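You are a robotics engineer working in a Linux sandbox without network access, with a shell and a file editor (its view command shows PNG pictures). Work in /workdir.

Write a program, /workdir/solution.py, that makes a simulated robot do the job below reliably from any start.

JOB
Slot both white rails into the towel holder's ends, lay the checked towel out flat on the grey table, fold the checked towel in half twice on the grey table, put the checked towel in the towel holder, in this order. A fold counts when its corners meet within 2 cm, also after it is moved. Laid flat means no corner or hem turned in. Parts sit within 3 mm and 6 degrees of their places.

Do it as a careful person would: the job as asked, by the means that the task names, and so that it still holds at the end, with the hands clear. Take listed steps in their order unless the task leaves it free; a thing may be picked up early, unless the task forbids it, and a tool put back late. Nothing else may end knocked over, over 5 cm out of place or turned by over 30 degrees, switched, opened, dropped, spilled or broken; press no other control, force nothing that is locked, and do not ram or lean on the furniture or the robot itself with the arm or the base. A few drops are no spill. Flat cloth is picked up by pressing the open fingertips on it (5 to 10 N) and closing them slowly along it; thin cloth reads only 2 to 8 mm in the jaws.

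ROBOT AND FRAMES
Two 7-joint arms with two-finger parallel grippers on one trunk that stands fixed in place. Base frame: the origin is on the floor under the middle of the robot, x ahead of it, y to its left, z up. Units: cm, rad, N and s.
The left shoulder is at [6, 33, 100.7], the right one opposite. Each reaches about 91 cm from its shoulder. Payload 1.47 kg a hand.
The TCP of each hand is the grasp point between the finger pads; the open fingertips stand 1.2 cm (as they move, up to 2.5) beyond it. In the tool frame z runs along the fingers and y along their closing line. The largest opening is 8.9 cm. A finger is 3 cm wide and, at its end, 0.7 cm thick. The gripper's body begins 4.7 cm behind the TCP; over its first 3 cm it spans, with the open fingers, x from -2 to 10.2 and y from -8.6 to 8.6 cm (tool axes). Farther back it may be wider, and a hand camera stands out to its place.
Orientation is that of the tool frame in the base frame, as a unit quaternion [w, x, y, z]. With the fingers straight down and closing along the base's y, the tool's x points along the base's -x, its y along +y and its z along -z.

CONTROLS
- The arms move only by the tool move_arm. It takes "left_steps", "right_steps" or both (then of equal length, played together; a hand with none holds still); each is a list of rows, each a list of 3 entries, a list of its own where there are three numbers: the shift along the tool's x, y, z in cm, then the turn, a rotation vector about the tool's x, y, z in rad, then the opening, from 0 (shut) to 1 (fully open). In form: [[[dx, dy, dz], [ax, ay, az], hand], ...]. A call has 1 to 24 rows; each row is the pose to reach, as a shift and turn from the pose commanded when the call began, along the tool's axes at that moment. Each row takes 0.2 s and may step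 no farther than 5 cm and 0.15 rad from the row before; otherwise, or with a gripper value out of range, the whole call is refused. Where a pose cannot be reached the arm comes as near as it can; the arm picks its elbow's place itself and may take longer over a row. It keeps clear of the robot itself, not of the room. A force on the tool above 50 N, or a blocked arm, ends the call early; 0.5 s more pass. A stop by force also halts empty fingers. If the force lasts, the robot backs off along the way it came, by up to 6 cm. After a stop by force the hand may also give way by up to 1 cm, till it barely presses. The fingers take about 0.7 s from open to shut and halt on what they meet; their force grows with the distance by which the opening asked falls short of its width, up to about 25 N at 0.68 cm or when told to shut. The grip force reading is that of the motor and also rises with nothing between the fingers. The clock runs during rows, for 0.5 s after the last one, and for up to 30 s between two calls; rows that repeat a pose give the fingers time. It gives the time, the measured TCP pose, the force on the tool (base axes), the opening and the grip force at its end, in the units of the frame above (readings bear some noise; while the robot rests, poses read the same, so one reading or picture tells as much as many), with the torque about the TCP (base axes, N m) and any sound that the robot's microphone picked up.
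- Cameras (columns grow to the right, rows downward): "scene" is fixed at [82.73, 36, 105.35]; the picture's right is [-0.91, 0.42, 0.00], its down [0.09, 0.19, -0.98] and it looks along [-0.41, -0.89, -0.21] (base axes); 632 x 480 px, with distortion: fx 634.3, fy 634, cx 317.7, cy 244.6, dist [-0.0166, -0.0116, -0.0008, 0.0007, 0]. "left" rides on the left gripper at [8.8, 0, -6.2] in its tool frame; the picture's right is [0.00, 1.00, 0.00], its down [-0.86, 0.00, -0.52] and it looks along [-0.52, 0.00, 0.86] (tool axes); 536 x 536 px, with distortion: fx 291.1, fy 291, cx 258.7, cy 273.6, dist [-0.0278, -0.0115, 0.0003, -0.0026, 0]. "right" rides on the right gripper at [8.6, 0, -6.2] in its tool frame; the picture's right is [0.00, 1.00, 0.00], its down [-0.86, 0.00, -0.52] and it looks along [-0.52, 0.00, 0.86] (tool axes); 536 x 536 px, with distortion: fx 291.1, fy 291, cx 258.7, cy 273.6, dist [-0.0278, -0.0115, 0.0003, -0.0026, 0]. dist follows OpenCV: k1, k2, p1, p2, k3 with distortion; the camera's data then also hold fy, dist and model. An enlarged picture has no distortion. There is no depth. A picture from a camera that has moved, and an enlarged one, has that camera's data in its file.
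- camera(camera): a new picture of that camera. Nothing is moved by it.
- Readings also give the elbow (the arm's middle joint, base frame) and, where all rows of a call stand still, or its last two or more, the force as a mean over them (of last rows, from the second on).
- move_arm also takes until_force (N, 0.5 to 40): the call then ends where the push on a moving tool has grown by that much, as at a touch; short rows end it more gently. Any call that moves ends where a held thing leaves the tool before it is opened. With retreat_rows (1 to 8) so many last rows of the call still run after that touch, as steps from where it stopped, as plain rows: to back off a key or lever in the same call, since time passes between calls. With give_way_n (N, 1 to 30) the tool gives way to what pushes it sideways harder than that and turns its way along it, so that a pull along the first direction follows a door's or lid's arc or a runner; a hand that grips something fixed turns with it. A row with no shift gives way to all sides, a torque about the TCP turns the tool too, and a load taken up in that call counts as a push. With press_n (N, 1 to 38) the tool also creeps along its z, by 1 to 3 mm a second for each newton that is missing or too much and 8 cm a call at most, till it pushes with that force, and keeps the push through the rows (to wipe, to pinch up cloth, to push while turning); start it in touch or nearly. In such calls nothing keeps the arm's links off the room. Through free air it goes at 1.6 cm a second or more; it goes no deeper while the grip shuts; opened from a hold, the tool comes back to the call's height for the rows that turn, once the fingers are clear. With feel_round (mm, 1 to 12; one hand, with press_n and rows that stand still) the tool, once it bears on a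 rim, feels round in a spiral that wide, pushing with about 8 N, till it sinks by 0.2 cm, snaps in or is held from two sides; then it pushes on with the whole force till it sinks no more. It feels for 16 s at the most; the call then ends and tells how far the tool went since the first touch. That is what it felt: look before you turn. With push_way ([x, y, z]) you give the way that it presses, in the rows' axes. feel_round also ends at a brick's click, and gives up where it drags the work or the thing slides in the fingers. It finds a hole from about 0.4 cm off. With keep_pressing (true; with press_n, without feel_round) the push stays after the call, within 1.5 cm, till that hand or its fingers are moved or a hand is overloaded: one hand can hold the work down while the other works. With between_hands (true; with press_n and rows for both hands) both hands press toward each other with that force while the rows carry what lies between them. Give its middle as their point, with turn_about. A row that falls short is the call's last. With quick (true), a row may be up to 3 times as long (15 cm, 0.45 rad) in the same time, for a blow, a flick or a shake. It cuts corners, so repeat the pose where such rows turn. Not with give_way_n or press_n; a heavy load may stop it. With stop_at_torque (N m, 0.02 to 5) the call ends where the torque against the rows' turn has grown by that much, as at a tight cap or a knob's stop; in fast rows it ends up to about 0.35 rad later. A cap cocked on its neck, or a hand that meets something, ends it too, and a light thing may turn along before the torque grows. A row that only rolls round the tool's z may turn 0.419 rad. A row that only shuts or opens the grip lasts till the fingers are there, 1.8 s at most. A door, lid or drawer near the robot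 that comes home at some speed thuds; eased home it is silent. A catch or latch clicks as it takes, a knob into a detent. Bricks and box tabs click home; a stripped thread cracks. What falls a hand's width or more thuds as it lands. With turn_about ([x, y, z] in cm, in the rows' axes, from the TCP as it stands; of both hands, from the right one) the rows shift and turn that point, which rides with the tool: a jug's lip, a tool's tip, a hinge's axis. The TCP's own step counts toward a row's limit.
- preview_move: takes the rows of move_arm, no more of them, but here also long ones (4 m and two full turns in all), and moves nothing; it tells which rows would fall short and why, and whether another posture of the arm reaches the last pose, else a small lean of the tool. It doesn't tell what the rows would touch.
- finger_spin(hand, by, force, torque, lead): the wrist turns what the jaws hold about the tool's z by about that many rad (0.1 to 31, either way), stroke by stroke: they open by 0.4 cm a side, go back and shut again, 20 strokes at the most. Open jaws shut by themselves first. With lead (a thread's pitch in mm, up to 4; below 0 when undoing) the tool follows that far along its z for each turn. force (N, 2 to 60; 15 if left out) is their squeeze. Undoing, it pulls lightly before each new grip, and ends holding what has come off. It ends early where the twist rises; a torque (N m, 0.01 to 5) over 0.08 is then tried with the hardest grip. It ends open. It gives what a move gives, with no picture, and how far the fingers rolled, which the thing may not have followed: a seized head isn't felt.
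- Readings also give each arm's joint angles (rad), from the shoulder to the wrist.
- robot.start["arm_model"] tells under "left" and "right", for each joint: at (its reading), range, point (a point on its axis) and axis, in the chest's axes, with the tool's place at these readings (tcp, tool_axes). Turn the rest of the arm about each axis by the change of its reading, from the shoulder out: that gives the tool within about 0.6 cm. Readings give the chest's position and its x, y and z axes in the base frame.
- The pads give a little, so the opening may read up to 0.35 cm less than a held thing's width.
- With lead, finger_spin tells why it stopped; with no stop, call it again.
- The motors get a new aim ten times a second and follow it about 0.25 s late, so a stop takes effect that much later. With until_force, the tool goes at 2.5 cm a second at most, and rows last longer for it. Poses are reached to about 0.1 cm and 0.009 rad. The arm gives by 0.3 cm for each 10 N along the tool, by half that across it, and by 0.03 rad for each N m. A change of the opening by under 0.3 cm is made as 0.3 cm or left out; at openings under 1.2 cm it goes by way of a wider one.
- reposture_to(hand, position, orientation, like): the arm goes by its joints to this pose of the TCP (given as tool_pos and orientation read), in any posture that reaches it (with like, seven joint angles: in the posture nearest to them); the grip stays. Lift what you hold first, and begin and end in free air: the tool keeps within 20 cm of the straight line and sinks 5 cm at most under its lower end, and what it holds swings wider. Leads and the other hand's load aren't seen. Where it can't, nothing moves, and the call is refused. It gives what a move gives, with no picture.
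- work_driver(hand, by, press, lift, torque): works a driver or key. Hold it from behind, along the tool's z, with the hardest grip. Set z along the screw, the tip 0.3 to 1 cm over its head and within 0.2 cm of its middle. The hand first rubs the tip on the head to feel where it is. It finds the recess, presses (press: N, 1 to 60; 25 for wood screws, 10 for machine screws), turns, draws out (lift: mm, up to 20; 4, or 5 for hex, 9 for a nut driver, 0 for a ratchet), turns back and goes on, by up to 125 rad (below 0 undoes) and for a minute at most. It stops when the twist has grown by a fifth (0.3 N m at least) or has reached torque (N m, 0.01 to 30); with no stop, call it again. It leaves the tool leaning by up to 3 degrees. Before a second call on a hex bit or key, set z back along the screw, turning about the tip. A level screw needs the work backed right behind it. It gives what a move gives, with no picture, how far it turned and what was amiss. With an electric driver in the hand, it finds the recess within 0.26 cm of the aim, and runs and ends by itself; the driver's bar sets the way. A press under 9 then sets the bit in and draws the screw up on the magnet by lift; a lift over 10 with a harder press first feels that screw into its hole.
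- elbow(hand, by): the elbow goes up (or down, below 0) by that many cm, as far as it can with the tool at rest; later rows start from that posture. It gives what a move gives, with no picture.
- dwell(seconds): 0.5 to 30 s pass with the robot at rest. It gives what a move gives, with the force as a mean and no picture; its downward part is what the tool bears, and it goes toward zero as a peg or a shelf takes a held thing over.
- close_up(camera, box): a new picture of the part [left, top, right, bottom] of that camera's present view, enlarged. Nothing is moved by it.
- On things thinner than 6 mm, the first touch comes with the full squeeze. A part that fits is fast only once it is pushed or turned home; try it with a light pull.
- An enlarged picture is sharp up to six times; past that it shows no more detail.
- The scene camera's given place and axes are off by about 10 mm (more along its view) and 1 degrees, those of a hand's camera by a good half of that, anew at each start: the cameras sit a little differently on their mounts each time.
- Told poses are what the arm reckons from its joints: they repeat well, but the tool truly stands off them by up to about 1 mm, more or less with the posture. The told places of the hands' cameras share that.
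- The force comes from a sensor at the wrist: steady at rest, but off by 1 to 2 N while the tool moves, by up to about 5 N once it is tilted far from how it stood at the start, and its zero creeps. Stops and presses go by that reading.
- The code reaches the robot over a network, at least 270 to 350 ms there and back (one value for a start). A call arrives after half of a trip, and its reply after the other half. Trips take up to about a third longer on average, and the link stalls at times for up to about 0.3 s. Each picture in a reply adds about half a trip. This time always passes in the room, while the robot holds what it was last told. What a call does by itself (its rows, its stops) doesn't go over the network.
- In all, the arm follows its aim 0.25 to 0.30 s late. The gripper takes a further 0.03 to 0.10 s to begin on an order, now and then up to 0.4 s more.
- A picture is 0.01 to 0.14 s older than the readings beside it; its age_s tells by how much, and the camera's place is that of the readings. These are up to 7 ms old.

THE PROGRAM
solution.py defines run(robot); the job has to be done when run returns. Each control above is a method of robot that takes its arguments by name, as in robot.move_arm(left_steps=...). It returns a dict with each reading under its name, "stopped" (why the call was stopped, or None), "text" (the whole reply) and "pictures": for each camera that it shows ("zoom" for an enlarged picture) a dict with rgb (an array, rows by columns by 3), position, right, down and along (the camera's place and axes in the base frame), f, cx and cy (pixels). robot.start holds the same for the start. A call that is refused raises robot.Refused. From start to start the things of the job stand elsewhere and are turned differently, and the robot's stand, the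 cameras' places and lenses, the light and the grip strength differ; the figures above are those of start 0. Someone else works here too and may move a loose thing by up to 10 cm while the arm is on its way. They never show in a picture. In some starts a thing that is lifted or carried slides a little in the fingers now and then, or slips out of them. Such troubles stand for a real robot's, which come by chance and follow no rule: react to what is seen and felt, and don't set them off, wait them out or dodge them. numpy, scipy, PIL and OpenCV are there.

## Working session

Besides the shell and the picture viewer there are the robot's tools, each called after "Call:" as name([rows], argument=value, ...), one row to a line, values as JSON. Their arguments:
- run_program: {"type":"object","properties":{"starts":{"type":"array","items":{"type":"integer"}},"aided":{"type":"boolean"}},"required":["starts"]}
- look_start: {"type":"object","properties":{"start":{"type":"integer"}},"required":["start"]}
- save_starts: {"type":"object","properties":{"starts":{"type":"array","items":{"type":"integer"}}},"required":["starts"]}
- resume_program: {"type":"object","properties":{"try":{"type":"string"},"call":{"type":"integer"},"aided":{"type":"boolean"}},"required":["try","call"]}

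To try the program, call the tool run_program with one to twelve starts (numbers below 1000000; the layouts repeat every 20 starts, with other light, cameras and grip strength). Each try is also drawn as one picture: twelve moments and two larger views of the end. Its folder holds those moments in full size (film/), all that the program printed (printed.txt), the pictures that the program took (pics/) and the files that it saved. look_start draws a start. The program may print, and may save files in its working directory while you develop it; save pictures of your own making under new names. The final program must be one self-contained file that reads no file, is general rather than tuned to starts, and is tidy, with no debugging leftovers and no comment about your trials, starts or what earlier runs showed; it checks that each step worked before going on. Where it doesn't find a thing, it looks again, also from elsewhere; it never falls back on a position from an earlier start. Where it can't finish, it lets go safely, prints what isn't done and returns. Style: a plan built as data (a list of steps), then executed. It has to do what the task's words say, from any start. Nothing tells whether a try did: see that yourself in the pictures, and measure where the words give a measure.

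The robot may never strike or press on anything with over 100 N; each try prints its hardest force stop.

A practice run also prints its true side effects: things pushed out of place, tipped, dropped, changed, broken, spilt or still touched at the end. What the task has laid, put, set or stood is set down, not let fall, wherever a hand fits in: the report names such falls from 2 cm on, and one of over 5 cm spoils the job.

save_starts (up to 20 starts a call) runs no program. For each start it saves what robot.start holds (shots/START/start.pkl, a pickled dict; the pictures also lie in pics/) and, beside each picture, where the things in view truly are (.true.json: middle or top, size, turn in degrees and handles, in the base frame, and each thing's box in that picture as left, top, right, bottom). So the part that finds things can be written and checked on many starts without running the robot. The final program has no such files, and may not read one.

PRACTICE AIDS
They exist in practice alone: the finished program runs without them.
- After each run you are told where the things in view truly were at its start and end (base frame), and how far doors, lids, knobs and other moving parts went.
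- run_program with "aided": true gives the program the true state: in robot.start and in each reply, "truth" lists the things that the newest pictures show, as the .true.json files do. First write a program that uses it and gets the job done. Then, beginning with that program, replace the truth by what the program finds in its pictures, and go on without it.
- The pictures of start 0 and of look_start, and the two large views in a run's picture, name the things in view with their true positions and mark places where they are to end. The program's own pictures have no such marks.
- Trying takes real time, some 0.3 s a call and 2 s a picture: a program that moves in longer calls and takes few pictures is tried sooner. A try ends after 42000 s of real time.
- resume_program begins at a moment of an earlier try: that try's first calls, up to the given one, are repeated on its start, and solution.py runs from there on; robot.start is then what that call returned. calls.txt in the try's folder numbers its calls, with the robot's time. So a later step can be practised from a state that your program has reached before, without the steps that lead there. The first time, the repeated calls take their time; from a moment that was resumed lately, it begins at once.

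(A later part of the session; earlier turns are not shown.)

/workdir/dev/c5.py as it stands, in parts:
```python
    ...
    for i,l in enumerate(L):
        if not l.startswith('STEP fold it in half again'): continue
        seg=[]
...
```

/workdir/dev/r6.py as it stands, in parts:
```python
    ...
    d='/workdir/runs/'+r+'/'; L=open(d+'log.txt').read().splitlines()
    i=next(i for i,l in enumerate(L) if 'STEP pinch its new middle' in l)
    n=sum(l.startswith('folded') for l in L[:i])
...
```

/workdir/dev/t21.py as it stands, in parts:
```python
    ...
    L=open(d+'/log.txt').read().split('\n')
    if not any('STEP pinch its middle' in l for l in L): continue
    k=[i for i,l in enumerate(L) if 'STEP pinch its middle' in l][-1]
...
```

```bash
cd /workdir; cat src/50_cloth.py; cat dev/h9.py dev/log.py dev/h25.py
```

```text
# ---------------------------------------------------------------- seeing the towel and the free table

TOWEL_LENGTH, TOWEL_WIDTH = 47.2, 33.2
CLOTH_Z = TABLE_Z + 0.2
OUTLINE_STEP = 0.15
TRUE_CORNER = 1.5


def is_yellow(tones):
    return (tones[..., 1] > 0.38) & (tones[..., 1] > 1.9 * tones[..., 0])


def fit_line(points):
    """A point on the line through the points, its direction from the first to the last, and their scatter."""
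    middle = points.mean(0)
    _, spread, ways = np.linalg.svd(points - middle, full_matrices=False)
    return middle, ways[0] * math.copysign(1.0, ways[0] @ (points[-1] - points[0])), spread[1] / math.sqrt(len(points))


def crossing(one, other):
    """Where two lines, each a point and a direction, meet."""
    return one[0] + one[1] * ((other[0] - one[0]) @ left_of(other[1])) / (one[1] @ left_of(other[1]) + 1e-9)


def side_lengths(corners):
    return np.linalg.norm(corners - np.roll(corners, -1, 0), axis=1)


@dataclass
class Corner:
    """A pointed place of the towel's outline; its edges lead anticlockwise and clockwise from the tip.

    The lower the flaw, the more it looks like a true corner that lies flat.
    """
    tip: np.ndarray
    edges: np.ndarray
    flaw: float

    @property
    def inward(self):
        return unit(self.edges.sum(0))


class Cloth:
    """The towel as one picture shows it, taken to lie at height z. Short of x = brink, the ground is the floor."""

    def __init__(self, view, near, brink, z=CLOTH_Z):
        self.chart = chart = Chart(near, 42, 0.14)
        self.tones, seen = chart.draw(view, z)
        self.yellow = is_yellow(self.tones) & seen
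        warmth = ndimage.gaussian_filter(self.tones[..., 0] + self.tones[..., 1], 0.7)
        light, share = (ndimage.gaussian_filter(layer, 7) for layer in (self.tones[..., 2] * self.yellow, 1.0 * self.yellow))
        striped = ((warmth > 0.13) & (self.tones[..., 0] < 0.18) & ((self.tones[..., 2] + 0.25) * share > light) &
                   chart.grown(self.yellow, 1.2) & seen & (chart.points[..., 0] > brink + 1))
        mask = (striped | self.yellow) & (warmth > cv2.dilate(warmth, chart.disc(0.3)) / 2)
        patches = chart.patches(chart.tidy(mask, 0.55, 0.15), 25)
        if not patches:
            raise Trouble("the towel is not in sight")
        self.mask = ndimage.binary_fill_holes(patches[0])
        self.area = self.mask.sum() * chart.cell**2
        self.centre = chart.points[self.mask].mean(0)
        self.unseen = chart.grown(~seen, 0.8)
        self.cut_at = chart.points[self.mask & self.unseen]
        self.outline = self._trace()

    def _trace(self):
        """Evenly spaced points round the towel, anticlockwise."""
        contour = max(cv2.findContours(self.mask.astype(np.uint8), cv2.RETR_EXTERNAL, cv2.CHAIN_APPROX_NONE)[0], key=len)
        points = ndimage.gaussian_filter1d(self.chart.place(contour[:, 0]), 1.2, axis=0, mode="wrap")
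        if cv2.contourArea(points.astype(np.float32), oriented=True) < 0:
            points = points[::-1]
        run = np.concatenate([[0], np.cumsum(np.linalg.norm(np.diff(points, axis=0), axis=1))])
        return np.stack([np.interp(np.arange(0, run[-1], OUTLINE_STEP), run, column) for column in points.T], axis=1)

    def at(self, layer, points):
        column, row = np.moveaxis(np.clip(self.chart.pixel(points).round().astype(int), 0, self.chart.size - 1), -1, 0)
        return layer[row, column]

    def corners(self):
        """The pointed places of the outline, the most corner-like first."""
        span = round(2.5 / OUTLINE_STEP)
        before, after = self.outline - np.roll(self.outline, span, 0), np.roll(self.outline, -span, 0) - self.outline
        turns = np.arctan2(before[:, 0] * after[:, 1] - before[:, 1] * after[:, 0], (before * after).sum(1))
        peaks = np.flatnonzero((turns > 0.7) & (turns == ndimage.maximum_filter1d(turns, 2 * span, mode="wrap")))
        return sorted((self._corner(k) for k in peaks if not self.at(self.unseen, self.outline[k])),
                      key=lambda corner: corner.flaw)

    def _corner(self, index):
        """A true corner is square and sharp, and holds one plain, evenly lit check with a stripe on each side."""
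        steps = np.arange(round(0.7 / OUTLINE_STEP), round(5.5 / OUTLINE_STEP))
        lines = [fit_line(self.outline.take(index + side * steps, axis=0, mode="wrap")) for side in (1, -1)]
        edges, tip = np.array([line[1] for line in lines]), self.outline[index]
        bluntness = np.linalg.norm(crossing(*lines) - tip)
        if bluntness < 1.2:
            tip = crossing(*lines)
        grid = tip + np.moveaxis(np.meshgrid(*[np.arange(1.2, 6.7, 0.2)] * 2, indexing="ij"), 0, -1) @ edges
        yellow, light = self.at(self.yellow, grid), self.at(self.tones[..., 2], grid)
        flaws = [abs(edges[0] @ edges[1]) / 0.4, max(line[2] for line in lines) / 0.3, bluntness / 1.5,
                 (1 - yellow[:12, :12].mean()) / 0.2, light[:12, :12].std() / 0.15,
                 yellow[12:, :12].mean(1).min(), yellow[:12, 12:].mean(0).min()]
        return Corner(tip, edges, float(np.linalg.norm(flaws)))

    def tip_toward(self, way):
        """The most corner-like place at the end of the towel that reaches farthest this way."""
        tip = self.outline[np.argmax(self.outline @ way)]
        for corner in self.corners():
            if (tip - corner.tip) @ way < (6 if corner.flaw < TRUE_CORNER else 1.5):
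                return corner
        around = self.chart.points[self.mask]
        inward = angle_of(around[np.linalg.norm(around - tip, axis=1) < 6].mean(0) - tip)
        return Corner(tip, np.array([heading(inward - PI / 4), heading(inward + PI / 4)]), 3.0)

    def side_line(self, start, way, length):
        """The line that fits the outline beside a stretch from start along way, and how far the outline covers that."""
        offsets = self.outline - start
        along = offsets @ way
        near = np.flatnonzero((along > 1) & (along < length) & (abs(offsets @ left_of(way)) < 0.7 + 0.12 * along))
        if len(near) < 10:
            return (start, way, math.inf), 0.0
        return fit_line(self.outline[near[np.argsort(along[near])]]), len(near) * OUTLINE_STEP

    def hem_toward(self, way):
        """The middle of a hem that lies open this way, facing outward, or None. One of its corners may be turned in."""
        for corner, side in itertools.product(self.corners(), (1, -1)):
            along = corner.edges[0 if side > 0 else 1]
            if corner.flaw > TRUE_CORNER or side * left_of(along) @ way > -0.75:
                continue
            (point, along, scatter), covered = self.side_line(corner.tip, along, TOWEL_WIDTH - 6)
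            outward = -side * left_of(along)
            start = point + along * ((corner.tip - point) @ along)
            band = self.outline[abs((self.outline - start) @ outward + 4) < 4] - start
            width = (band @ along).max()
            log("hem?", corner.tip, corner.flaw, scatter, covered, width)
            if scatter < 0.75 and covered > TOWEL_WIDTH - 12 and -2.6 < width - TOWEL_WIDTH < 1.5:
                return Spot(start + along * TOWEL_WIDTH / 2, angle_of(outward))
        return None

    def notch(self, corner, ways):
        """How far apart the two sides end that lead from a corner along these ways: layers that do not meet leave a notch."""
        ends = []
        for way in ways:
            point, along, _ = self.side_line(corner + 2.5 * way, way, 7.5)[0]
            ends.append(self.outline[np.argmin(self.outline @ along + 100 * (abs((self.outline - point) @ left_of(along)) > 0.3))])
        return math.dist(*ends)

    def gap_to(self, point):
        return np.linalg.norm(self.outline - point, axis=1).min()

    def quadrangle(self):
        """The corners of the four-sided figure that fits the outline, anticlockwise from the start of a long side.

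        Also gives how far the outline strays from that figure.
        """
        corners = rectangle(*self.chart.box_round(self.mask))
        for _ in range(3):
            lines = []
            for start, end in zip(corners, np.roll(corners, -1, 0)):
                along = (self.outline - start) @ unit(end - start)
                aside = abs((self.outline - start) @ left_of(unit(end - start)))
                near = (along > 1.5) & (along < np.linalg.norm(end - start) - 1.5) & (aside < 4)
                if near.sum() < 10:
                    return corners, math.inf
                lines.append(fit_line(self.outline[near]))
            corners = np.array([crossing(lines[k - 1], lines[k]) for k in range(4)])
        border = np.concatenate([np.linspace(start, end, 40) for start, end in zip(corners, np.roll(corners, -1, 0))])
        gaps = np.linalg.norm(border[:, None] - self.outline, axis=2)
        return corners, max(gaps.min(1).max(), gaps.min(0).max() - 0.3)


@dataclass
class Spot:
    """A place on the table with a direction that counts as ahead."""
    centre: np.ndarray
    angle: float

    def at(self, ahead, left=0.0):
        return self.centre + ahead * heading(self.angle) + left * left_of(heading(self.angle))

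    def moved(self, ahead, left=0.0):
        return Spot(self.at(ahead, left), self.angle)

    def locate(self, point):
        """How far ahead and to the left a point lies."""
        offset = np.asarray(point)[:2] - self.centre
        return offset @ heading(self.angle), offset @ left_of(heading(self.angle))

    def border(self, behind, ahead, right, left):
        corners = [self.at(-behind, -right), self.at(ahead, -right), self.at(ahead, left), self.at(-behind, left)]
        return np.concatenate([np.linspace(corners[k - 1], corners[k], 24) for k in range(4)])


class Table:
    """Where the table top is free, as far as it has been seen."""

    def __init__(self, views, near, holder):
        self.chart = chart = Chart(near, 52, 0.5)
        seen_at_all, taken = np.zeros((2, chart.size, chart.size), bool)
        edges = []
        for view in views:
            tones, seen = chart.draw(view)
            towel = chart.grown(chart.tidy(is_yellow(tones) & seen, 1.0, 0.5), 2.0)
            taken |= seen & ~towel & (np.linalg.norm(tones[..., :2], axis=-1) > 0.17)
            seen_at_all |= seen
            edges += self._edges(tones, seen & ~towel, near)
        if not edges:
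            raise Trouble("the table's edge is not in sight")
        self.edge = max(edges)
        taken = chart.tidy(taken, 1.0, 1.0) | ~seen_at_all
        box = chart.fill(rectangle(holder.centre, holder.angle, *HOLDER_SIZE[:2]))
        brink = chart.points[..., 0] < self.edge
        tall = taken & seen_at_all & ~chart.grown(box, 6) & ~chart.grown(brink, 2)
        self._to = {"anything": self._distances(taken | box | brink), "low things": self._distances(tall | box),
                    "tall things": self._distances(tall)}

    def _edges(self, tones, seen, near):
        """The x of every long, sharp step between the robot and the given place; the last is the table's edge."""
        steps = np.linalg.norm(tones[3:] - tones[:-3], axis=-1)
        steps = ndimage.maximum_filter1d(steps, 3, axis=0)
        usable = seen[3:] & seen[:-3] & (abs(self.chart.points[3:, :, 1] - near[1]) < 22)
        return [x for x, row, use in zip(self.chart.points[:, 0, 0], steps, usable)
                if x < near[0] - 10 and use.sum() > 50 and np.percentile(row[use], 35) > 0.12]

    def _distances(self, taken):
        return self.chart.cell * (ndimage.distance_transform_edt(~taken) - ndimage.distance_transform_edt(taken))

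    def room(self, points, to="anything"):
        """How far the points are from things on the table; "anything" takes in the table's edge."""
        column, row = np.moveaxis(np.clip(self.chart.pixel(points).round().astype(int), 0, self.chart.size - 1), -1, 0)
        return self._to[to][row, column]

    def spots(self, turns, zones, spans):
        """Places for a piece of work, the best first, each well apart from the ones before.

        turns is the range of their direction, against the mean direction of the two arms. Each zone names what
        to keep clear of, by how much, and how far the work extends behind, ahead, to the right and to the left.
        Each span names a point of the robot, a point ahead and to the left of the spot, and a range of distances.
        """
        centres = self.chart.points[::2, ::2].reshape(-1, 2)
        centres = centres[self.room(centres) > 8]
        natural = np.mean([np.arctan2(*(centres - SHOULDER[hand][:2]).T[::-1]) for hand in HANDS], axis=0)
        angles, costs = np.radians(np.arange(-60, 61, 4)), []
        for angle in angles:
            spot = Spot(np.zeros(2), angle)
            cost = 150 * excess(angle - natural, *turns)**2 + 3 * (angle - natural - np.mean(turns))**2
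            for to, wanted, extent in zones:
                cost += 40 * np.maximum(1 - self.room(centres[:, None] + spot.border(*extent), to).min(1) / wanted, 0)**2
            for anchor, point, least, most in spans:
                cost += excess(np.linalg.norm(centres + spot.at(*point) - anchor[:2], axis=1), least, most)**2 / 6
            costs.append(cost)
        costs = np.array(costs)
        for _ in range(12):
            k, j = np.unravel_index(costs.argmin(), costs.shape)
            log("spot", centres[j], math.degrees(angles[k]), float(costs[k, j]), [float(self.room(Spot(centres[j], angles[k]).border(*extent), to).min()) for to, _, extent in zones], np.array([np.linalg.norm(Spot(centres[j], angles[k]).at(*point) - anchor[:2]) for anchor, point, _, _ in spans]).round())
            yield Spot(centres[j], angles[k])
            costs[np.hypot(30 * (angles[:, None] - angles[k]), np.linalg.norm(centres - centres[j], axis=1)) < 4] = np.inf


_begin = begin
def begin(step):
    if _ARMS[0].readings['t'] > CAP and ('a corner' in step.name or 'rail' in step.name or 'flat' in step.name): raise SystemError('time')
    _begin(step)
CAP = 900
def run(robot):
    arms = Arms(robot)
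    try: print([s.name for s in execute(make_plan(arms), arms)])
    except SystemError: print('time cap')


import pickle
LOG = open('log.txt', 'w')
np.set_printoptions(precision=2, suppress=True, linewidth=250, legacy='1.25')
def _r(a): return round(a, 2) if isinstance(a, float) else [_r(b) for b in a] if isinstance(a, (list, tuple)) else a
def log(*a):
    if a and a[0] is not None: print(*map(_r, a), file=LOG, flush=True)
_N = [0]
_KINDS = (View, Body, Spot, Table, Chart, Corner)
def _plain(o):
    if isinstance(o, (list, tuple)): return [_plain(b) for b in o]
    if isinstance(o, _KINDS): return dict({k: _plain(v) for k, v in o.__dict__.items()}, _class=type(o).__name__)
    return o
def _unplain(o):
    if isinstance(o, list): return [_unplain(b) for b in o]
    if isinstance(o, dict) and '_class' in o:
        x = object.__new__(globals()[o['_class']]); x.__dict__.update({k: _unplain(v) for k, v in o.items() if k != '_class'}); return x
< truncated lines 285-287 >
...02d}_{name}.pkl', 'wb'))
_ARMS = []
_STATE = ['mount', 'holder', 'held', 'filled', 'table', 'lane', 'where', 'tail', 'strung_out', 'trail', 'landing', 'packet', 'crease', 'half', 'flap', 'turns', 'way']
def keep(*things): _ARMS[:] = things
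def begin(step):
    t = _ARMS[0].readings['t']
    log('STEP', step.name, t)
    pickle.dump([{k: _plain(v) for k, v in x.__dict__.items() if k in _STATE} for x in _ARMS[1:]], open(f'state_{t:06.1f}.pkl', 'wb'))
def restore(state):
    for x, d in zip(_ARMS[1:], state): x.__dict__.update({k: _unplain(v) for k, v in d.items()})
def truth(cam='right'):
    r = _ARMS[0].call('camera', camera=cam) if cam == 'scene' else _ARMS[0].readings
    t = [t for t in r.get('truth', []) if t['name'] == 'checked towel']
    if t:
        C = np.array(t[0]['own_corners'])
        log('   TRUTH', (C - [*C.mean(0)[:2], 74]).round(1).tolist(), C.mean(0)[:2], t[0]['lies_open'], t[0]['top_z'], 'pairs', np.array([np.linalg.norm(C[i] - C[j]) for i, j in ((0, 3), (1, 2), (0, 1), (3, 2), (0, 2), (1, 3))]).round(1))
        return C
_SCENE = []
def peek(point, w=60, tag=''):
    arms = _ARMS[0]
    if not _SCENE: _SCENE.append(View(arms.call('camera', camera='scene')['pictures']['scene'], np.zeros(6)))
    u, v = _SCENE[0].project(np.asarray(point, float)[None])[0]
    u, v = np.clip(u, w, 631 - w), np.clip(v, w * .75, 479 - w * .75)
    r = arms.call('close_up', camera='scene', box=[int(u - w), int(v - w * .75), int(u + w), int(v + w * .75)])
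    log('peek', tag, r.get('t', arms.readings['t']))
def side(point, tag):
    arms, eye = _ARMS[:2]
    lean = np.array([0.0, 0.8]); axes = orientation(PI / 2, lean)
    arms.go({'right': Aim(np.asarray(point) - axes @ (27 * CLEAR_WAY + LENS), PI / 2, FULL_GAP, lean)}, rest=1)
    u, v = eye.snap().project(np.asarray(point, float)[None])[0]
    arms.call('close_up', camera='right', box=[int(u - 70), int(v - 70), int(u + 70), int(v + 70)])
    log('side', tag, arms.readings['t'])
def run(robot):
    n, plan, arms, eye, work, sp, folder, stower = resume(robot)
    sp.where = np.array([50.0, -7.6])
    cloth = sp.observe(); truth()
    q = cloth.quadrangle()[0]
    # standing corner
    k = np.argmin(np.linalg.norm(q - [25, -22], axis=1)); inward = unit(unit(q[k - 1] - q[k]) + unit(q[(k + 1) % 4] - q[k]))
    yaw = closing_yaw('right', q[k], inward)
    at = lambda d, z: {'right': fingertips_at('right', at_height(q[k] + d * inward, TABLE_Z + z), yaw, 0.0)}
    arms.go(at(3.2, 9), rest=1); arms.go(at(3.2, 0.55), step=1.5); arms.go(at(0.6, 0.55), step=0.5); truth('scene')
    arms.step_through([at(0.6, 0.2)] * 6, press_n=5); truth('scene')
    sp.raise_hands(['right']); log('PRESSED'); truth('scene')
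    arms.call('dwell', seconds=3); truth('scene')
    arms.park(['right'])
    hem = sp.far_hem(cloth)[0]
    for inset, lift, back in ((4.4, 4, 5), (1.7, 4, 6)):
        spot = hem.moved(-PINCH_DEPTH, TOWEL_WIDTH / 2 - inset)
        yaw = spot.angle + CAMERAS_INWARD['left']
        log('TRY', inset, lift, back, spot.centre)
        tip = at_height(hem.at(-1, 15.5), TABLE_Z)
        sp.pinch({'left': (spot.centre, yaw)}, PINCH_GAP); truth('scene')
        to = lambda a, z: {'left': fingertips_at('left', at_height(spot.at(a), TABLE_Z + z), yaw, 0.0)}
        sp.move(to(0, lift), step=1.5, rest=2); truth('scene')
        side(tip + [0, 0, lift], 'lifted')
        sp.move(to(-0.5, 2), to(-back, 0.4), step=0.6, rest=1); truth('scene')
        side(tip - [back, 0, 0], 'down')
        arms.park(['right'])
        sp.unpinch(['left'], PINCH_GAP + 0.5); truth('scene')
        cloth = sp.observe(); sp.smooth(cloth); cloth = sp.observe(); truth()
        if sp.is_flat(cloth): break
        hem = sp.far_hem(cloth)[0]
        if max(sp.distances(hem.moved(-PINCH_DEPTH), 15)) > 73:
            sp.drag(hem.moved(-15), 12.5, -5); cloth = sp.observe(); hem = sp.far_hem(cloth)[0]
        arms.park(['right'])
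```

```bash
cd /workdir/dev; cat fl.py; python3 fl.py 084 | cut -c1-260 | head -150
```

```text
"""lay-flat sequences"""
import sys,glob,re,ast,numpy as np
for d in sorted(sum([glob.glob(f'/workdir/runs/{a}*') for a in sys.argv[1:]],[])):
    L=open(d+'/log.txt').read().splitlines(); on=False; out=[]
    for i,l in enumerate(L):
        if l.startswith('STEP'):
            if on: out.append('=> '+l[5:20]+' '+l.split()[-1]); print(d[-12:],' '.join(out)); out=[]
            on='lay the towel flat' in l
            if on: out.append(l.split()[-1])
        if not on: continue
        if l.startswith('flat?'):
            t=L[i-1]; n=[np.array(x.split(),float) for x in re.findall(r'\[([-\d\. ]+)\]',l)]
            s=''
            if 'TRUTH' in t:
                p=np.array(re.search(r'pairs \[([^\]]*)\]',t).group(1).split(),float); o=re.search(r'\] ([\d.]+) ([\d.]+) pairs',t).groups()
                s='o%s z%.1f w%.0f/%.0f'%(o[0],float(o[1])-74,p[2],p[3])
            out.append('[%.0f/%.0f %s]'%(n[0][0],n[0][2],s))
        elif l.startswith('relay'): out.append('RELAY')
        elif l.startswith('pinch'): out.append('('+','.join(re.findall(r'\]\)?,? (\d\.\d+)',l))+')')
        elif l.startswith('smooth'): out.append('sm')
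        elif l.startswith('dragged') and not L[i-1].startswith('smooth'): out.append('BACK')
        elif l.startswith('remedy failed'): out.append('!'+l[14:21])
    if out: print(d[-12:],' '.join(out))
084_start280 536.4 [33/34 o0.6 z3.6 w32/33] RELAY (0.25,0.28) [40/44 o0.9 z1.9 w33/34] sm [42/46 o0.93 z1.8 w33/33] sm [42/46 o0.92 z1.7 w33/33] [42/46 o0.92 z1.7 w33/33] RELAY BACK RELAY (0.45,0.59) [33/34 o0.58 z2.9 w33/33] RELAY (0.31,0.28) [45/46 o0.96 z1.
084_start281 530.1 [27/27 o0.4 z4.0 w14/14] => take the towel  552.3
084_start281 698.9 [11/34 o0.35 z4.8 w16/31] => take the towel  713.0
084_start282 259.4 [34/33 o0.64 z3.2 w32/32] RELAY (0.24,0.44) [48/43 o0.98 z1.1 w32/33] sm [47/48 o1.0 z1.1 w32/33] sm [47/48 o1.0 z1.1 w32/33] [47/48 o1.0 z1.1 w32/33] RELAY BACK RELAY (0.24,0.4) [34/33 o0.69 z3.1 w32/33] RELAY (0.32,0.28) [46/42 o0.94 z1.7 
084_start283 276.3 [36/40 o0.79 z3.6 w33/29] RELAY (0.35,0.45) [47/46 o0.98 z1.4 w33/33] sm [48/47 o1.0 z0.8 w33/33] => pinch its middl 377.8
084_start285 309.9 [33/33 o0.66 z3.4 w33/31] RELAY (0.24,0.29) [44/43 o0.94 z1.1 w33/33] sm [47/47 o1.0 z0.6 w33/33] => pinch its middl 411.5
084_start285 551.4 [34/31 o0.49 z2.3 w34/33] => take the towel  564.8
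084_start285 711.4 [28/24 o0.38 z5.2 w27/27] => take the towel  728.5
084_start286 313.4 [34/33 o0.71 z3.2 w33/31] RELAY (0.23,0.23) [47/44 o0.95 z1.8 w33/32] sm [47/47 o1.0 z1.4 w33/32] sm [47/47 o1.0 z1.4 w33/32] [47/47 o1.0 z1.3 w33/33] => pinch its middl 469.8
084_start286 603.6 [35/29 o0.48 z2.7 w33/32] RELAY (0.71,0.6) [29/34 o0.43 z3.3 w33/23] sm [31/34 o0.47 z3.6 w33/25] sm => take the towel  733.8
084_start287 547.8 [34/32 o0.6 z3.5 w32/31] RELAY (0.22,0.22) [39/37 o0.83 z1.7 w32/33] BACK [35/34 o0.77 z0.9 w33/33] sm [47/48 o1.0 z0.9 w33/33] => pinch its middl 687.3
084_start288 319.5 [35/33 o0.63 z3.1 w33/32] RELAY (0.44,0.56) [45/38 o0.87 z2.8 w33/33] sm [47/47 o1.0 z0.7 w33/33] => pinch its middl 426.7
084_start290 266.5 [33/34 o0.7 z1.9 w33/33] RELAY (0.43,0.6) [47/47 o0.98 z1.0 w33/33] sm [47/47 o1.0 z0.7 w33/34] => pinch its middl 375.2
084_start293 429.1 [34/34 o0.58 z3.8 w33/26] RELAY (0.24,0.48) => take the towel  497.7
084_start293 679.2 [32/24 o0.48 z5.2 w28/26] => take the towel  693.4
084_start294 307.6 [37/35 o0.75 z3.3 w32/27] RELAY (0.26,0.32) [47/46 o0.98 z1.2 w32/33] sm [48/47 o1.0 z0.7 w32/33] sm [48/47 o1.0 z0.7 w32/33] [48/47 o1.0 z0.7 w32/33] RELAY BACK RELAY (0.26,0.45) [36/35 o0.74 z2.7 w32/33] RELAY (0.26,0.38) [43/45 o0.93 z1.6
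084_start297 302.5 [36/39 o0.77 z3.5 w32/27] RELAY (0.21,0.69) [47/46 o0.96 z1.2 w32/33] sm [47/47 o0.99 z0.9 w33/33] => pinch its middl 402.4
```

```bash
cd /workdir; for d in runs/084*; do echo "== $d"; grep -E "^STEP|^TROUBLE|^taut|^grip|^tail" $d/log.txt | awk '/^STEP take the towel/{on=1} on' | sed -e 's/^STEP take the towel by a corner/\nC/' -e 's/^STEP take the opposite corner/D/' -e 's/^STEP take it by a hem/H/' -e 's/^STEP lay it down by that hem/LB/' -e 's/^STEP lay the towel flat/F/' -e 's/^STEP pinch its middle/P1/' -e 's/^STEP fold it in half again/F2/' -e 's/^STEP fold it in half/F1/' -e 's/^STEP see that the first fold meets/c1/' -e 's/^STEP pinch its new middle/P2/' -e 's/^STEP see that the second fold meets/c2/' -e 's/^grip \(.\)[a-z]* \([0-9.]*\).*/g\1\2/' -e 's/^tail \[[^]]*\]/t/' -e 's/^taut \([0-9.]*\).*/span\1/' -e 's/^TROUBLE [A-Za-z]*(.\(.\{0,38\}\).*/!!\1/' | tr '\n' ' ' | sed 's/  C /\n  C /g'; echo; done | cut -c1-330
```

```text
== runs/084_start280
 C 228.1 gl1.88 D 257.6 t 2.21 38.39 gr4.8 H 298.6 !!stopped in row 11 (right hand): the he
  C 339.5 gl1.67 gl5.63 D 398.2 t 0.73 28.42 gr1.7 t 0.99 29.38 gr3.77 H 457.0 span50.5 gr1.55 span28.55 LB 513.2 F 536.4 P1 889.4 F1 909.3 c1 944.0 P2 950.6 F2 995.0 !!the lower layer has left the jaws') 
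== runs/084_start281
 C 125.6 gl1.92 D 152.6 t 0.45 32.25 gr1.15 H 191.4 span51.86 !!no corner lies next to the held one')
  C 263.7 gl1.14 gl2.04 gl2.69 D 356.3 t 1.79 23.54 gr3.91 H 391.5 span43.52 gr4.68 gr9.07 gr12.8 span22.19 LB 505.6 F 530.1 !!the towel's far hem does not lie open"
  C 552.3 gl0.78 D 573.5 t 0.37 36.85 gr1.04 H 617.9 span51.93 gr3.26 span28.53 LB 675.5 F 698.9 !!the towel's far hem does not lie open"
  C 713.0 gl1.64 D 734.0 t 0.63 37.12 gr1.49 H 769.3 span51.87 !!no corner lies next to the held one')
  C 845.4 gl0.93 D 871.7 t 0.53 38.61 gr1.28 t 0.76 38.25 gr3.03 H 934.0 span51.99 gr2.48 gr6.18 span22.61 LB 1007.0 
== runs/084_start282
 C 122.2 gl1.91 D 142.8 t 1.98 31.34 gr4.2 H 183.8 span50.06 gr1.16 span29.32 LB 236.9 F 259.4 P1 592.3 F1 607.1 c1 643.9 P2 648.1 !!the jaws do not catch the lower layer' c1 728.6 P2 732.9 F2 763.6 !!stopped in row 3 (right hand): the hel
  C 836.9 gl1.12 D 862.9 t 2.96 14.72 !!the towel does not hang from a corner' 
== runs/084_start283
 C 123.8 gl1.87 D 144.4 t 0.93 31.71 gr1.88 H 186.2 span51.92 gr1.21 span25.4 LB 250.7 F 276.3 P1 377.8 F1 397.7 c1 432.8 P2 437.8 F2 468.6 STEP look at the holder again 500.5 c2 502.9 STEP slide the folded towel up to the holder 511.6 STEP gather its closed edge 532.6 !!the jaws did not catch the layers of t c2 562.1 !!the towe
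  C 577.2 gl0.64 gl1.05 D 635.0 t 0.98 26.44 gr2.28 H 669.9 span47.36 !!no corner lies next to the held one')
  C 745.0 gl1.1 D 770.9 t 2.04 23.73 gr4.81 H 809.0 span37.62 !!no corner lies next to the held one')
  C 883.4 gl1.14 D 909.1 t 0.64 22.61 gr2.31 H 943.3 span41.36 gr0.75 span33.82 LB 999.0 
== runs/084_start285
 C 165.8 gl1.93 D 193.2 t 2.72 31.85 gr5.69 H 229.7 span50.76 gr0.95 span24.89 LB 286.4 F 309.9 P1 411.5 F1 434.6 c1 469.3 P2 476.8 !!the jaws do not catch the lower layer' c1 510.4 P2 520.7 !!the jaws do not catch the lower layer' F 551.4 !!the towel's far hem does not lie open"
  C 564.8 gl1.32 D 591.7 t 2.29 35.62 gr5.08 H 629.6 span49.84 gr1.04 span24.71 LB 687.3 F 711.4 !!the towel's far hem does not lie open"
  C 728.5 gl3.83 gl5.35 gl4.04 D 809.9 t 2.9 26.93 gr6.27 t 2.77 26.89 gr8.65 H 871.9 span47.87 gr8.05 span21.51 LB 931.1 
== runs/084_start286
 C 129.8 gl2.01 D 151.4 t 0.34 31.91 gr0.98 H 190.9 span51.91 gr3.35 gr7.0 gr9.04 span28.54 LB 289.2 F 313.4 P1 469.8 F1 490.1 c1 526.5 P2 533.5 !!the jaws do not catch the lower layer' c1 562.8 P2 571.7 !!the jaws do not catch the lower layer' F 603.6 !!move_arm was refused: row 14 steps far
  C 733.8 gl0.7 D 760.4 t 1.45 13.38 !!the towel does not hang from a corner'
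  C 820.8 gl1.19 D 842.9 t 0.64 38.44 gr1.52 H 880.3 span51.94 gr1.57 span25.82 LB 940.5 
== runs/084_start287
 C 373.2 gl2.12 D 400.0 t 1.8 37.56 gr3.89 t 1.85 36.97 gr6.65 H 464.0 span51.77 gr1.0 span26.67 LB 523.8 F 547.8 P1 687.3 F1 707.6 c1 739.1 P2 745.9 F2 776.3 !!the lower layer has left the jaws')
  C 817.8 gl1.17 gl2.83 D 882.6 t 0.97 12.33 !!the towel does not hang from a corner' 
== runs/084_start288
 C 139.0 gl1.8 D 165.2 t 0.54 34.57 gr1.11 t 0.77 34.86 gr3.09 H 232.8 span51.91 gr0.8 span27.55 LB 295.1 F 319.5 P1 426.7 F1 447.1 c1 476.1 P2 484.2 F2 518.5 !!the lower layer has left the jaws')
  C 563.1 gl1.1 gl2.29 D 626.1 t 2.87 22.71 gr5.87 t 1.99 24.13 gr6.13 H 696.2 span39.72 !!no corner lies next to the held one')
  C 772.5 gl1.38 D 795.8 t 3.7 32.27 gr7.98 H 836.0 span44.26 gr0.65 gr3.63 gr6.84 span24.84 LB 937.6 
== runs/084_start290
 C 123.6 gl1.92 D 150.0 t 0.45 34.88 gr1.16 H 186.2 span51.91 gr0.72 span29.91 LB 241.1 F 266.5 P1 375.2 F1 394.9 c1 428.2 P2 434.6 F2 467.6 !!the lower layer has left the jaws')
  C 510.4 gl1.06 D 534.7 !!stopped in row 21 (left hand): the hel
  C 565.1 gl1.36 D 590.5 t 1.59 20.52 !!the towel does not hang from a corner'
  C 654.8 gl0.94 gl2.48 gl3.76 D 744.3 t 1.1 15.72 !!the towel does not hang from a corner'
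  C 806.7 gl1.3 D 833.6 t 0.7 31.67 gr1.65 H 873.4 span50.41 gr1.21 gr2.9 span21.27 LB 959.7 
== runs/084_start293
 C 246.6 gl1.82 D 281.1 t 0.45 31.65 gr1.22 H 326.3 span51.83 gr1.01 gr4.1 span24.8 LB 404.7 F 429.1 !!stopped in row 3 (right hand): the hel
  C 497.7 gl0.85 gl2.36 D 560.4 t 1.2 33.38 gr2.69 H 599.1 span50.4 gr0.84 span26.26 LB 654.8 F 679.2 !!the towel's far hem does not lie open"
  C 693.4 gl1.46 D 715.6 t 2.31 36.41 gr4.89 t 2.36 36.62 gr7.21 t 2.74 36.54 gr11.62 H 801.8 span48.76 !!no corner lies next to the held one')
  C 875.5 gl1.1 D 900.6 t 0.48 34.84 gr1.23 t 0.77 35.17 gr2.87 H 961.5 span51.84 gr0.86 span29.64 LB 1021.7 
== runs/084_start294
 C 124.9 gl2.0 D 157.2 t 1.22 39.54 gr2.84 H 196.6 span51.76 gr0.93 gr2.38 span26.47 LB 280.0 F 307.6 P1 685.6 F1 705.1 c1 740.2 P2 747.2 F2 800.7 !!the lower layer has left the jaws')
  C 845.6 gl1.15 D 871.6 t 0.82 35.68 gr1.93 H 906.5 span50.51 gr6.37 span20.75 !!the corners in hand do not end one hem 
== runs/084_start297
 C 132.5 gl2.02 D 157.0 t 2.61 37.89 gr5.6 t 2.21 36.41 gr8.3 H 212.6 span51.03 gr1.02 span25.09 LB 276.2 F 302.5 P1 402.4 F1 420.7 c1 454.2 P2 461.5 F2 496.7 !!the lower layer has left the jaws')
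  C 540.2 gl1.1 gl1.43 gl2.62 D 641.2 t 1.58 28.65 gr3.48 H 676.8 span39.73 !!no corner lies next to the held one')
  C 751.8 gl1.2 D 773.9 t 2.53 20.36 !!the towel does not hang from a corner'
  C 839.0 gl1.02 D 865.5 t 2.79 15.52 !!the towel does not hang from a corner' 
```

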